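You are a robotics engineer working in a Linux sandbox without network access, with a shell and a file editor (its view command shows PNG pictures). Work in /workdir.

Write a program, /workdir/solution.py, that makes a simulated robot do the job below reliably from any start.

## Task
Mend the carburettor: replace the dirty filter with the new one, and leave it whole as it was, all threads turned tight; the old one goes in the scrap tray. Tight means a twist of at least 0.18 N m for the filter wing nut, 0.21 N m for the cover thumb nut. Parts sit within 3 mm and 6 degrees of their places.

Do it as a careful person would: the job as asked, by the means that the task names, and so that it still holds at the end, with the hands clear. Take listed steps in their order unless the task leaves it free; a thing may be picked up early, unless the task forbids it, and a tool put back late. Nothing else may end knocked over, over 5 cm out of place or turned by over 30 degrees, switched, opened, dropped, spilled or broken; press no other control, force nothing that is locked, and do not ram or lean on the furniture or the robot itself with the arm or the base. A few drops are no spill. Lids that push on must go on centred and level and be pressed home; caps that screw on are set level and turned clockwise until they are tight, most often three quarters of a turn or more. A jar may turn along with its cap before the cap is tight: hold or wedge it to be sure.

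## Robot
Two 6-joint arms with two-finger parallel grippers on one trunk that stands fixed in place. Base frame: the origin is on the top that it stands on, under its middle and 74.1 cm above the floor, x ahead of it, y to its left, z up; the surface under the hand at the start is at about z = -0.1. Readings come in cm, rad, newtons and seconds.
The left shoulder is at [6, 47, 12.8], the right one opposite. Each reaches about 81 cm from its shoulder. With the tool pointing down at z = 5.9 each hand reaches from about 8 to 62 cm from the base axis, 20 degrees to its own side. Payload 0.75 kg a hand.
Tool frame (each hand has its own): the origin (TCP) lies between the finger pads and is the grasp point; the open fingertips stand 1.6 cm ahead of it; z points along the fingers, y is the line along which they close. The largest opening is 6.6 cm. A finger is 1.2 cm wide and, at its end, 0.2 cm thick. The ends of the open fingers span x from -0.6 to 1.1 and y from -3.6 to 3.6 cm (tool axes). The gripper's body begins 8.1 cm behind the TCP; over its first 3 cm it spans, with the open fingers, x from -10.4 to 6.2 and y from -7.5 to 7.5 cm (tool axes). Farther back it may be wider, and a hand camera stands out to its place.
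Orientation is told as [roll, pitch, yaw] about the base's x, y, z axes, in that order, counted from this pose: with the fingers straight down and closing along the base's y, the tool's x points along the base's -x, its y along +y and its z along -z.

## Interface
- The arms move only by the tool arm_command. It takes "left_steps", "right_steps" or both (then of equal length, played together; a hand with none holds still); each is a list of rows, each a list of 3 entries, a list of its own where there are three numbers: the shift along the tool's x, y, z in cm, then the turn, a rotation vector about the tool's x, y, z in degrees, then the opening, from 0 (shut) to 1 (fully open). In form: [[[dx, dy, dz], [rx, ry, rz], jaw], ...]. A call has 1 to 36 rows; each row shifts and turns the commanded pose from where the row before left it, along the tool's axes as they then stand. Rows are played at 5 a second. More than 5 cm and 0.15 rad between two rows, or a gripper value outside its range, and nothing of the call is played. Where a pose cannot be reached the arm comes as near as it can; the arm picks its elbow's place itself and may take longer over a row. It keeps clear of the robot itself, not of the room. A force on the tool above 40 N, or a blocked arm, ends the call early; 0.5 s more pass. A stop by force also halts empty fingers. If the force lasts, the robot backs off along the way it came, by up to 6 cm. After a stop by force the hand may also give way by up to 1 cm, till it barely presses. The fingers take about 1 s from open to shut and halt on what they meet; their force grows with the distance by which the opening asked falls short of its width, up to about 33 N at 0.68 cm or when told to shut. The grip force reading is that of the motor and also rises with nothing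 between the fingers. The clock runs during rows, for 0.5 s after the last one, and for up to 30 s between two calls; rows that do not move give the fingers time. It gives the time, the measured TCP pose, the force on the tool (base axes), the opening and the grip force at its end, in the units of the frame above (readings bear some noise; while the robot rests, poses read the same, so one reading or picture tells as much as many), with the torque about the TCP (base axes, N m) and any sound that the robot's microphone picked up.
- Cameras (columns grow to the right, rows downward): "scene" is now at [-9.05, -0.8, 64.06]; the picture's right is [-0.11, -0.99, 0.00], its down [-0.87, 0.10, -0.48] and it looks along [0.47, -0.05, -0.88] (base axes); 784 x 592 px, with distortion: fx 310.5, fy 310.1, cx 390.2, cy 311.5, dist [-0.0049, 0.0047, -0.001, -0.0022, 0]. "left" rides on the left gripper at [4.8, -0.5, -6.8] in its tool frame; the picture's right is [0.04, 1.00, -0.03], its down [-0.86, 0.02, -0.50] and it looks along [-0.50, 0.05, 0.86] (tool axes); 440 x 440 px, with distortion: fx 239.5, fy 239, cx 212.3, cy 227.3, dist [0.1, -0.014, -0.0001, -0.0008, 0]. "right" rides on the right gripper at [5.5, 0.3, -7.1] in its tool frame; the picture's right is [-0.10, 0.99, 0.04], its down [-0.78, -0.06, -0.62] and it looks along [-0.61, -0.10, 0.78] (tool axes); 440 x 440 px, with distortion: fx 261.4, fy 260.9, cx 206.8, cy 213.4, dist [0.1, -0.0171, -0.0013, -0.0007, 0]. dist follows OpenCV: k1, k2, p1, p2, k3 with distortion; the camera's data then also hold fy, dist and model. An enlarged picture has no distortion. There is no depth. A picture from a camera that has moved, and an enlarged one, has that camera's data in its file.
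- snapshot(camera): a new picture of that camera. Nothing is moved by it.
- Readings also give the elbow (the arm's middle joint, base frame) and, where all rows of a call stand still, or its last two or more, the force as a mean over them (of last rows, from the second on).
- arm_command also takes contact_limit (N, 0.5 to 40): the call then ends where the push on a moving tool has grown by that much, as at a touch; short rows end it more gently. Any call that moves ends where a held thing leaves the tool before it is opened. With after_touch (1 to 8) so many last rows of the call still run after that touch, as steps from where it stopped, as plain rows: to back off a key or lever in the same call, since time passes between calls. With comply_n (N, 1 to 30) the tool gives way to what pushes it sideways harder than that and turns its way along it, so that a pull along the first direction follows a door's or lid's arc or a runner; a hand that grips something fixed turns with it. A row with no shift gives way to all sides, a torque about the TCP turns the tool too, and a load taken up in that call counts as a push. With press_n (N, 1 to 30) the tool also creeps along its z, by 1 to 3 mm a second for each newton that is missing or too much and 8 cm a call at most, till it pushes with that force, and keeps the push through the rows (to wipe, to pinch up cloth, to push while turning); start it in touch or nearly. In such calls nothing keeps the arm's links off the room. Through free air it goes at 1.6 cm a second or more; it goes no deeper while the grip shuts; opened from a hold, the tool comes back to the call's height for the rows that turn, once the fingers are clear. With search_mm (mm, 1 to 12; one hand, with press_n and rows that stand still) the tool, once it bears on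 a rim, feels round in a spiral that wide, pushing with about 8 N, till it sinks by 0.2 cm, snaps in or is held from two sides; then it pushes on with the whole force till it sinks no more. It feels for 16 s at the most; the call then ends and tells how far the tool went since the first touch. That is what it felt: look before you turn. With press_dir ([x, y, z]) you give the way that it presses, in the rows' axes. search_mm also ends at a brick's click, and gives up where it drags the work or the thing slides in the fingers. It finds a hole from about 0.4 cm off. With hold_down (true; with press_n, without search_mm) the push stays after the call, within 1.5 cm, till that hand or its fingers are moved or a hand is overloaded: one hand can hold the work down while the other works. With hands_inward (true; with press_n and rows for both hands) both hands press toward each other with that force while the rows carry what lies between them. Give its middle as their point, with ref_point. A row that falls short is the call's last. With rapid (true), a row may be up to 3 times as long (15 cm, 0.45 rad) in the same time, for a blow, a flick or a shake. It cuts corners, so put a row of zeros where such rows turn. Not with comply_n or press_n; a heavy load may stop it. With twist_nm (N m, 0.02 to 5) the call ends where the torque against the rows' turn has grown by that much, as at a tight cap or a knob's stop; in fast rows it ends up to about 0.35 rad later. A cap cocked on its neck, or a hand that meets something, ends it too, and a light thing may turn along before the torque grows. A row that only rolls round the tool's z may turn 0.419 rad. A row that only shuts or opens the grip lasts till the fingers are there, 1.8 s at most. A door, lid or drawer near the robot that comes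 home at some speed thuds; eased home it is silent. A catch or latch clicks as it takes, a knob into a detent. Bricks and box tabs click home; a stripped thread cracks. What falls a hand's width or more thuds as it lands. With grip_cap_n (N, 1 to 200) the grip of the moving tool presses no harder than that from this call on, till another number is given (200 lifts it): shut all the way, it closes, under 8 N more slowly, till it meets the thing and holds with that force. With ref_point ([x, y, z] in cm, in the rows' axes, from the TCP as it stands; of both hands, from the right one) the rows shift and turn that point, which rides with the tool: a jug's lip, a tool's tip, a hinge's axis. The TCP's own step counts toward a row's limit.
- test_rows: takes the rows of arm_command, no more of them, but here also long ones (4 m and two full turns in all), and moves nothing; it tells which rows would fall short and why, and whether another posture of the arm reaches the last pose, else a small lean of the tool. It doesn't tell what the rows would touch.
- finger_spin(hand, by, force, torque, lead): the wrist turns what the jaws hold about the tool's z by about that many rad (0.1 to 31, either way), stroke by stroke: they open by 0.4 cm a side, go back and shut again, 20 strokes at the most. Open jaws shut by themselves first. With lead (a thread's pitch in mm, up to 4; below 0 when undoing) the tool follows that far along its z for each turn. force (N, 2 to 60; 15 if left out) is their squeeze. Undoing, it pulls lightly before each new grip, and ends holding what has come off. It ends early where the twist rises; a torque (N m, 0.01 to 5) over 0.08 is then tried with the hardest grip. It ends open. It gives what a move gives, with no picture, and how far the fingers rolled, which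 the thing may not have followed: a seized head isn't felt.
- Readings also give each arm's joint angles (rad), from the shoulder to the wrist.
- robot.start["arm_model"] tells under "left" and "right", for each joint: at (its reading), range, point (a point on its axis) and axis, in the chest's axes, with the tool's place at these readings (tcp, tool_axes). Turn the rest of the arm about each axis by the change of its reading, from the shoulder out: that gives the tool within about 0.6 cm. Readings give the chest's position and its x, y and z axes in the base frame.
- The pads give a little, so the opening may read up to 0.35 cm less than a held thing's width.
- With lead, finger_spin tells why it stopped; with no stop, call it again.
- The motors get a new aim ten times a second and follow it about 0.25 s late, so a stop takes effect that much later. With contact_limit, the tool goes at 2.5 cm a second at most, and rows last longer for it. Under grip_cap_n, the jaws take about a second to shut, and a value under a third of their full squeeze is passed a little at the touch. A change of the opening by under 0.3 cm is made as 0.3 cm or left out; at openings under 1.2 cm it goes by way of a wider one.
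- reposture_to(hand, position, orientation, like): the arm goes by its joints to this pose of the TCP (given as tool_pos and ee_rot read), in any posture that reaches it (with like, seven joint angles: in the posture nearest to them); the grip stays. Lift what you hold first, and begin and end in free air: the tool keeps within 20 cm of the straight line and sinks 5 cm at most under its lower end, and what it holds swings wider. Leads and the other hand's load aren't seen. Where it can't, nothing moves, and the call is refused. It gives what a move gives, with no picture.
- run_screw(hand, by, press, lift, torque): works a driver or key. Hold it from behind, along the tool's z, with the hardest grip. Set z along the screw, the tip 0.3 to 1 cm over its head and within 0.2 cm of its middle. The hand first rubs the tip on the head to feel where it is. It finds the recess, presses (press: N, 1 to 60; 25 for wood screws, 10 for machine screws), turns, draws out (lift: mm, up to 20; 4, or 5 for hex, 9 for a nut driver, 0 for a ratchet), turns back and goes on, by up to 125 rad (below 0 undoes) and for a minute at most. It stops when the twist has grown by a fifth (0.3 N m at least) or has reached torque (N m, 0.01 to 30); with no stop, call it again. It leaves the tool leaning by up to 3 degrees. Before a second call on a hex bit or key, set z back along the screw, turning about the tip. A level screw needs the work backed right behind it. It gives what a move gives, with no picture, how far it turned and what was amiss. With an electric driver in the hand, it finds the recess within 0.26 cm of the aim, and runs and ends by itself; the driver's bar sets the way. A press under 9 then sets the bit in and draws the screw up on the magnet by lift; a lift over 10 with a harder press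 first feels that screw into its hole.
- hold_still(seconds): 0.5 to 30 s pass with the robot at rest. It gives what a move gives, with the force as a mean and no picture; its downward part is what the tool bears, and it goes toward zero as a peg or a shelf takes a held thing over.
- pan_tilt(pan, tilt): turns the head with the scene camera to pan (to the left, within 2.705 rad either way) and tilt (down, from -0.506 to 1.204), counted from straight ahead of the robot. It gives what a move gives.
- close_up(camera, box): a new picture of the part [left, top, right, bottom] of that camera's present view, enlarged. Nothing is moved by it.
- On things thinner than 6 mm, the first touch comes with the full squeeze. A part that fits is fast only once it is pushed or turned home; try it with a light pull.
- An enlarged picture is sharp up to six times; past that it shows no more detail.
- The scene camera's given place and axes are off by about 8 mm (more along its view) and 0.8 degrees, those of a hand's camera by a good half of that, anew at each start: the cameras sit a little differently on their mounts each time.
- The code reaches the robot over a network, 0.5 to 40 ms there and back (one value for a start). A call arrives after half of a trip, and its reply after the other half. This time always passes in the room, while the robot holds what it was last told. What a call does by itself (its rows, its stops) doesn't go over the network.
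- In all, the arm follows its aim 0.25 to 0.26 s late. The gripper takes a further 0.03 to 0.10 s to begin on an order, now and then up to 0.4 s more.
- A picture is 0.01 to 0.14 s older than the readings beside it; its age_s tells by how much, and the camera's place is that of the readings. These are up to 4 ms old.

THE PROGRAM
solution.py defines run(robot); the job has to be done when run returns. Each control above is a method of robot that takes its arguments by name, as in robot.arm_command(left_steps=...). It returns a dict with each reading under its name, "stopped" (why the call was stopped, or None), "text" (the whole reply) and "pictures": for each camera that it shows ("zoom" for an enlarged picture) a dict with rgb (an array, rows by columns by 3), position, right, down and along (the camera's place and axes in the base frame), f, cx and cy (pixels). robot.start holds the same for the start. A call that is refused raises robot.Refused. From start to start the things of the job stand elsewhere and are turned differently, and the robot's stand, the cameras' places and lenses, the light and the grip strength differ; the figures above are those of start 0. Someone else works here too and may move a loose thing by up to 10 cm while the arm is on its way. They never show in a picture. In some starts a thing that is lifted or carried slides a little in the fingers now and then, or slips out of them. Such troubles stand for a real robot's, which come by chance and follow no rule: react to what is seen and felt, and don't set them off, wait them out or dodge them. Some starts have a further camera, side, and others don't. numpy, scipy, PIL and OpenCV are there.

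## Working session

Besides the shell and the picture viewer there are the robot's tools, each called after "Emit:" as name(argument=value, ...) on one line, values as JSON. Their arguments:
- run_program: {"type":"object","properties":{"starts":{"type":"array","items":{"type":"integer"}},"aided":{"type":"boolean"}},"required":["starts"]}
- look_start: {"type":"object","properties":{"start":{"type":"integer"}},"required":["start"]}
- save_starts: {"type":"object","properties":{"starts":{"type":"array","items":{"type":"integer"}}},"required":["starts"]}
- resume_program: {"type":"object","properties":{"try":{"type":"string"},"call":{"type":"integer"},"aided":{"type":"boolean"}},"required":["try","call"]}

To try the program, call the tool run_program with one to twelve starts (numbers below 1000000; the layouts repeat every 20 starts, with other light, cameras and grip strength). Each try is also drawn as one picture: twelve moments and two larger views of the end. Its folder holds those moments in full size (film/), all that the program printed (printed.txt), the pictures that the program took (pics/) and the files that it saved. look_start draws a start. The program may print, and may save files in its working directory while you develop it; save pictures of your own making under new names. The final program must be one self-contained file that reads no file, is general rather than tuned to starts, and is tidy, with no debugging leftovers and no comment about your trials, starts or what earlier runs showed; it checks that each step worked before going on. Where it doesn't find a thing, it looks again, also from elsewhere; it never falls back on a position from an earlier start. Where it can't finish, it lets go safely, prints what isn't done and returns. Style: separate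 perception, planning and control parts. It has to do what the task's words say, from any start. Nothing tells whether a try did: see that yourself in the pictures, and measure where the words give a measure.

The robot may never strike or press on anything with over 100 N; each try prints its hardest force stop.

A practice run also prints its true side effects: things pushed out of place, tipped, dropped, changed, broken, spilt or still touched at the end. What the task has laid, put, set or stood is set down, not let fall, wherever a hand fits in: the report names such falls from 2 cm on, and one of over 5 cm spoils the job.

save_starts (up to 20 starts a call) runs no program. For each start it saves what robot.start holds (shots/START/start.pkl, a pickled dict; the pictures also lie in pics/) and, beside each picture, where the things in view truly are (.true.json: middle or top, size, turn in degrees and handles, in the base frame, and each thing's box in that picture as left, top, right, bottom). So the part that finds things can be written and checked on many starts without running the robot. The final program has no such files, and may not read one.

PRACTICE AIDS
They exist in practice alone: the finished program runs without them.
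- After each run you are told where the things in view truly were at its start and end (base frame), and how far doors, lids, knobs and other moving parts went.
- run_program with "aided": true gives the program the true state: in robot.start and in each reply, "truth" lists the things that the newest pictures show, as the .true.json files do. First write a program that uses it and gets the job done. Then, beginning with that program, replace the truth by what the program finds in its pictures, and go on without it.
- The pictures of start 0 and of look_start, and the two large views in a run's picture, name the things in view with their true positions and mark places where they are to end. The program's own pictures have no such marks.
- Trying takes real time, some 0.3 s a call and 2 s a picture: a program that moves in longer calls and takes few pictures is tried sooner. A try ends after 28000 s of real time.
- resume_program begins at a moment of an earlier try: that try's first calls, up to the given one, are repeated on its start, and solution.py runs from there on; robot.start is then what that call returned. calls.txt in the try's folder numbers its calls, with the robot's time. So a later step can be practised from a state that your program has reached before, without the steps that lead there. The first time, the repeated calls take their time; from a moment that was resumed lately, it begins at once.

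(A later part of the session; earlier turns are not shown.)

Emit:
run_program(starts=[120], aided=true)

```text
start 120: the program ran to its end; ended at 907 s after 710 calls; force stops 0; side effects: none; picture: runs/023_start120/film.png
truly, at the start (base frame, cm): new filter middle [17.5, 2.0, 2.8], turned 49.0 degrees; filter cover middle [30.7, 7.7, 13.3], turned -93.0 degrees; cover thumb nut middle [30.7, 7.7, 18.8], turned 178.0 degrees; scrap tray top [23.3, -22.6, 0.3], turned -91.0 degrees; leaflet middle [47.5, 7.2, 13.2], turned -96.0 degrees; scrap tray middle [23.3, -22.6, 1.5], turned -91.0 degrees
truly, at the end (base frame, cm): new filter middle [30.7, 7.8, 11.6], turned 6.0 degrees; filter cover middle [7.7, 16.4, 4.5], turned -122.0 degrees; filter wing nut middle [30.7, 7.7, 16.0], turned 121.0 degrees; cover thumb nut middle [17.7, 26.4, 0.7], turned -59.0 degrees; dirty filter middle [23.7, -22.4, 3.2], turned -112.0 degrees; scrap tray top [23.4, -22.7, 0.3], turned -91.0 degrees; leaflet middle [47.5, 7.2, 13.2], turned -96.0 degrees; scrap tray middle [23.4, -22.7, 1.5], turned -91.0 degrees
Not done: the wing nut is not where it was
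peak 24 cpu 17 ['710:the wing nut is not where it was']
```

```bash
cd /workdir && head -c 9000 runs/023_start120/log.txt; ls runs/023_start120/pics | head -30
```

```text
   0    0.0 do
   0    0.0   survey
   1    0.8         TRUTH new filter [17.5, 2.0, 2.8] 49.0 0
   1    0.8         TRUTH filter cover [30.7, 7.7, 13.3] -93.0 0
   1    0.8         TRUTH cover thumb nut [30.7, 7.7, 18.8] 178.0 0
   1    0.8         TRUTH leaflet [47.5, 7.2, 13.2] -96.0 0
   1    0.8         TRUTH scrap tray [23.3, -22.6, 1.5] -91.0 0
   1    0.8       . anchor (1)  | l pads-axis [26.8  11.12 33.44] yaw -0 tilt -0.6 F [-1.7  2.6 -4.2] M 0.04 gap 6.60
   3    7.6       . anchor (1)  | r pads-axis [ 26.55 -11.42  33.37] yaw 0 tilt -0.8 F [-2.9 -3.3 -3.1] M 0.04 gap 6.60
   6   15.0     locate[2.0s] #6 LEAFLET 0.91 d [-1.79  7.98  0.44] [38.21  7.98  0.44] yaw -7 lean [ 0.04 -0.56]
   7   15.0     locate[0.5s] #7 CARBURETTOR 0.72 d [11.18  7.33 -0.01] [31.18  7.33 -0.01] yaw 1 lean [-0.03 -0.04]
   7   15.0   calibrate
   7   15.0     calibrate 9
   9   24.5       locate[0.2s] #9 CARBURETTOR 0.81 d [0.24 2.01 0.17] [31.41  9.34  0.16] yaw 32 lean [-1.53 -1.72]
   9   24.5       calib [ 0.   -0.05 -0.03 -2.23 -0.51 -0.17] [ 0.03 -0.02 -0.01] [30.2   8.03  0.2 ] [0.45]
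  11   29.8       locate[0.3s] #11 CARBURETTOR 0.75 d [ 1.01 -0.38 -0.12] [31.21  7.66  0.08] yaw 44 lean [-1.51 -0.22]
  11   29.8       calib [ 0.    0.83  0.27 -2.51 -1.95 -1.41] [0.18 0.21 0.02] [30.66  7.31 -0.61] [0.43 0.4 ]
  13   33.0       locate[0.2s] #13 CARBURETTOR 0.52 d [-0.59  2.2  -0.25] [30.07  9.5  -0.86] yaw 77 lean [ 1.07 -3.19]
  13   33.0       calib [ 0.    0.81 -1.2  -2.95 -1.1  -0.34] [ 0.85 -0.17  0.17] [31.23  7.61 -0.24] [0.41 0.39 1.07]
  16   46.0       locate[0.1s] #16 CARBURETTOR 0.83 d [-1.32 -1.05  0.42] [29.91  6.56  0.18] yaw 87 lean [1.27 0.04]
  16   46.0       calib [ 0.    0.38 -0.05 -3.08 -2.11  0.29] [0.48 0.2  0.43] [30.82  6.95 -0.39] [0.44 0.39 1.5  0.55]
  20   65.9       locate[0.1s] #20 CARBURETTOR 0.83 d [ 0.13  0.03 -0.01] [30.94  6.98 -0.4 ] yaw 100 lean [-0.4  -0.06]
  20   65.9       calib [ 0.    0.36 -0.02 -3.08 -2.13  0.25] [0.48 0.17 0.41] [30.82  6.96 -0.37] [0.51 0.39 1.51 0.58 0.47]
  23   81.4       locate[0.1s] #23 CARBURETTOR 0.75 d [-0.02  0.11 -0.08] [30.8   7.07 -0.46] yaw 116 lean [ 0.2  -0.26]
  23   81.4       calib [ 0.    0.22  0.06 -3.05 -2.1   0.22] [0.51 0.14 0.33] [30.79  7.03 -0.28] [0.47 0.42 1.93 0.54 0.37 0.38]
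  25   87.7       locate[0.1s] #25 CARBURETTOR 0.76 d [-0.17  0.03  0.02] [30.62  7.05 -0.27] yaw 130 lean [ 0.54 -0.16]
  25   87.7       calib [ 0.    0.06  0.05 -3.03 -2.1   0.26] [0.46 0.14 0.32] [30.79  7.04 -0.14] [0.56 0.43 1.64 0.52 0.42 0.4  0.45]
  28  103.6       locate[0.1s] #28 CARBURETTOR 0.81 d [0.01 0.18 0.11] [30.8   7.22 -0.04] yaw 141 lean [ 0.06 -0.77]
  28  103.6       calib [ 0.    0.05  0.07 -3.04 -2.17  0.29] [0.48 0.17 0.37] [30.81  7.   -0.2 ] [0.51 0.44 1.82 0.52 0.51 0.57 0.45 0.66]
  32  124.5       locate[0.1s] #32 CARBURETTOR 0.80 d [-0.09 -0.04  0.05] [30.71  6.96 -0.15] yaw 171 lean [0.39 0.22]
  32  124.5       calib [ 0.    0.04  0.05 -3.04 -2.15  0.27] [0.49 0.2  0.36] [30.8   7.01 -0.19] [0.53 0.4  1.87 0.57 0.5  0.59 0.46 0.63 0.54]
  34  136.8     calibrate 5
  36  144.4       locate[0.2s] #36 CARBURETTOR 0.63 d [ 0.98  0.18 -0.68] [31.78  7.19 -0.87] yaw -180 lean [-0.5  -0.24]
  36  144.4       calib [0.   0.03 0.02 0.24 0.36 0.24] [-0.01  0.    0.  ] [31.48  7.02 -1.  ] [0.7]
  38  148.0       locate[0.2s] #38 CARBURETTOR 0.66 d [ 1.13 -0.64  1.5 ] [32.61  6.38  0.5 ] yaw -168 lean [-2.24  2.33]
  38  148.0       calib [ 0.   -0.39  0.01  2.11 -1.37  1.01] [ 0.16 -0.28 -0.32] [31.06  7.26  0.13] [0.69 0.5 ]
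  40  151.2       locate[0.2s] #40 CARBURETTOR 0.62 d [-0.71 -0.17  0.28] [30.36  7.09  0.4 ] yaw -142 lean [0.43 0.49]
  40  151.2       calib [ 0.   -0.21 -0.01  2.45 -2.18 -0.12] [ 0.29 -0.07  0.03] [30.76  8.2   0.36] [0.81 0.53 0.56]
  42  157.4       locate[0.1s] #42 CARBURETTOR 0.78 d [-0.01 -0.04  0.07] [30.75  8.16  0.43] yaw -135 lean [-0.25 -0.57]
  42  157.4       calib [ 0.    0.01 -0.05  2.46 -2.13  0.7 ] [ 0.49 -0.33  0.07] [30.76  8.16  0.07] [0.86 0.63 0.52 0.53]
  45  170.7       locate[0.1s] #45 CARBURETTOR 0.81 d [-0.1  -0.15 -0.03] [30.66  8.01  0.04] yaw -104 lean [0.25 0.45]
  45  170.7       calib [ 0.   -0.08 -0.02  2.5  -2.19  0.58] [ 0.5  -0.4   0.11] [30.75  8.21  0.11] [0.81 0.64 0.53 0.51 0.5 ]
  47  179.6   find scrap tray
  50  181.4     locate[2.5s] #50 TRAY 0.68 d [  2.85 -22.74  -0.01] [ 22.85 -22.74  -0.2 ] yaw 85 lean [0.   0.01]
  50  181.4   find new filter
  53  185.8     locate[0.3s] #53 NEW_FILTER 0.85 d [-2.44  1.53 -0.  ] [17.56  1.53 -0.19] yaw 2 lean [-0.   -0.01]
  53  185.8   take_off thumb nut
  54  187.1     unscrew thumb nut
  54  187.1       hover_over thumb nut
  57  195.2         locate[0.1s] #57 THUMB_NUT 0.70 d [-0.01  0.11  0.29] [30.79  7.12 18.11] yaw 25 lean [ 0.   -0.01]
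  58  197.3       . roll (1) False | l pads-axis [-0.2   0.14 24.14] yaw -190 tilt -0.1 F [-1.5  1.5 -2.7] M 0.07 gap 6.60
  58  197.3       clasp thumb nut [30.8   7.01 18.11] yaw 25 lean [0. 0.] [30.8   7.01 20.01] yaw -11 lean [-0.  0.] v
  75  211.0         . settle (16)  | l pads-axis [-0.   -0.02 19.17] yaw -191 tilt -0.1 F [ 5.1 -6.7  2.2] M -0.06 gap 6.60
  76  212.3         . shut (1)  | l pads-axis [ 0.06 -0.   19.14] yaw -191 tilt -0.3 F [ 4.2 -5.4  2.2] M -0.06 gap 3.04
  77  217.9         TRUTH cover thumb nut [30.7, 7.7, 18.9] 111.0 0
  77  217.9       . roll (1) False | l pads-axis [-0.02 -0.09 19.23] yaw -259 tilt -0.2 F [ 4.2 -6.1  4.5] M -0.11 gap 3.02 foot [-0.03 -0.04 18.38]
  79  219.5       . tug (2) False | l pads-axis [-0.   -0.11 19.24] yaw -259 tilt 0.4 F [-0.9  0.1 -6.8] M -0.06 gap 3.01 foot [-0.02 -0.04 18.39]
  82  224.9       . roll (1) False | l pads-axis [ 0.1  -0.1  19.33] yaw -186 tilt -0.2 F [ 2.3 -2.5 -0.1] M 0.09 gap 5.30
  82  224.9       clasp thumb nut [30.8   7.01 18.19] yaw -43 lean [0. 0.] [30.8   7.01 20.09] yaw -7 lean [-0.  0.] v
  84  226.4         . settle (1)  | l pads-axis [ 0.01  0.03 19.39] yaw -187 tilt -0.4 F [ 5.2 -9.   2.2] M 0.07 gap 5.30
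  85  227.5         . shut (1)  | l pads-axis [-0.    0.03 19.39] yaw -187 tilt -0.4 F [ 4.6 -7.7  1.9] M 0.09 gap 2.90
  86  233.0         TRUTH cover thumb nut [30.7, 7.7, 19.0] 37.0 0
  86  233.0       . roll (1) False | l pads-axis [-0.01 -0.   19.47] yaw -260 tilt -0.1 F [ 1.7 -3.6 -0.2] M -0.10 gap 2.87 foot [-0.03 -0.   18.46]
  88  234.5       . tug (2) False | l pads-axis [-0.   -0.02 19.47] yaw -259 tilt 0.6 F [-4.1  6.6 -2.6] M 0.08 gap 2.87 foot [-0.03 -0.01 18.46]
  89  235.2       TRUTH cover thumb nut [30.7, 7.7, 19.0] 36.0 0
  91  239.9       . roll (1) False | l pads-axis [ 0.05 -0.   19.57] yaw -187 tilt -0.0 F [ 3.  -4.5  1.2] M 0.07 gap 5.27
  91  239.9       clasp thumb nut [30.8   7.01 18.27] yaw -115 lean [0. 0.] [30.8   7.01 20.17] yaw -7 lean [-0.  0.] v
  92  240.6         . settle (0)  | l pads-axis [ 0.01 -0.01 19.49] yaw -188 tilt -0.3 F [ 5.4 -9.8  2.9] M 0.13 gap 5.27
  93  241.7         . shut (1)  | l pads-axis [-0.02  0.01 19.5 ] yaw -187 tilt -0.4 F [  5.7 -10.1   2.7] M 0.06 gap 3.08
  94  247.2         TRUTH cover thumb nut [30.7, 7.7, 19.1] -36.0 0
  94  247.2       . roll (1) False | l pads-axis [-0.01 -0.   19.57] yaw -260 tilt -0.3 F [ 0.2 -1.1 -0.3] M -0.14 gap 3.08 foot [-0.02 -0.02 18.52]
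  96  248.9       . tug (2) False | l pads-axis [-0.02  0.01 19.58] yaw -259 tilt 0.6 F [-1.5  1.2  0.5] M -0.08 gap 3.08 foot [-0.03  0.01 18.54]
  99  254.3       . roll (1) False | l pads-axis [ 0.03  0.06 19.69] yaw -186 tilt 0.0 F [ 0.5 -0.1 -0.6] M 0.08 gap 5.28
  99  254.3       clasp thumb nut [30.8   7.01 18.35] yaw 173 lean [0. 0.] [30.8   7.01 20.25] yaw -7 lean [-0.  0.] v
 112  263.9         . settle (12)  | l pads-axis [ 0.01  0.   19.55] yaw -187 tilt -0.3 F [ 3.6 -4.8  1.8] M -0.04 gap 5.28
 113  265.1         . shut (1)  | l pads-axis [-0.05  0.01 19.57] yaw -188 tilt -0.3 F [ 4.  -4.4  4. ] M -0.09 gap 2.94
 114  270.6         TRUTH cover thumb nut [30.7, 7.7, 19.1] -106.0 0
 114  270.6       . roll (1) False | l pads-axis [-0.03  0.03 19.61] yaw -259 tilt -0.0 F [ 1.5 -3.3  2.8] M -0.12 gap 2.90 foot [-0.02 -0.01 18.58]
 115  271.5         TRUTH cover thumb nut [30.7, 7.7, 19.1] -105.0 0
 116  272.3       . tug (2) False | l pads-axis [-0.03  0.03 19.64] yaw -259 tilt 0.5 F [-0.3  2.  -7.2] M -0.04 gap 2.90 foot [-0.02 -0.01 18.61]
 119  277.4       . roll (1) False | l pads-axis [-0.03  0.07 19.71] yaw -186 tilt 0.1 F [-2.2  3.2 -3.1] M 0.06 gap 5.29
 119  277.4       clasp thumb nut [30.8   7.01 18.43] yaw 102 lean [0. 0.] [30.8   7.01 20.33] yaw -6 lean [-0.  0.] v
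 126  282.5         . settle (6)  | l pads-axis [-0.04  0.03 19.71] yaw -187 tilt -0.1 F [-2.9  3.1 -3.5] M -0.02 gap 5.29
 127  283.6           TRUTH cover thumb nut [30.7, 7.7, 19.1] -106.0 0
 127  283.6         . shut (1)  | l pads-axis [ 0.03  0.01 19.74] yaw -187 tilt -0.2 F [-0.5  1.3  0.3] M -0.01 gap 3.01
 128  289.2         TRUTH cover thumb nut [30.7, 7.7, 19.2] 174.0 0
 128  289.2     000_left.json
000_left.png
000_right.json
000_right.png
000_scene.json
000_scene.png
008_zoom.json
008_zoom.png
009_zoom.json
009_zoom.png
012_zoom.json
012_zoom.png
015_zoom.json
015_zoom.png
017_zoom.json
017_zoom.png
021_zoom.json
021_zoom.png
027_zoom.json
027_zoom.png
032_zoom.json
032_zoom.png
035_zoom.json
035_zoom.png
040_zoom.json
040_zoom.png
046_zoom.json
046_zoom.png
052_zoom.json
052_zoom.png
```

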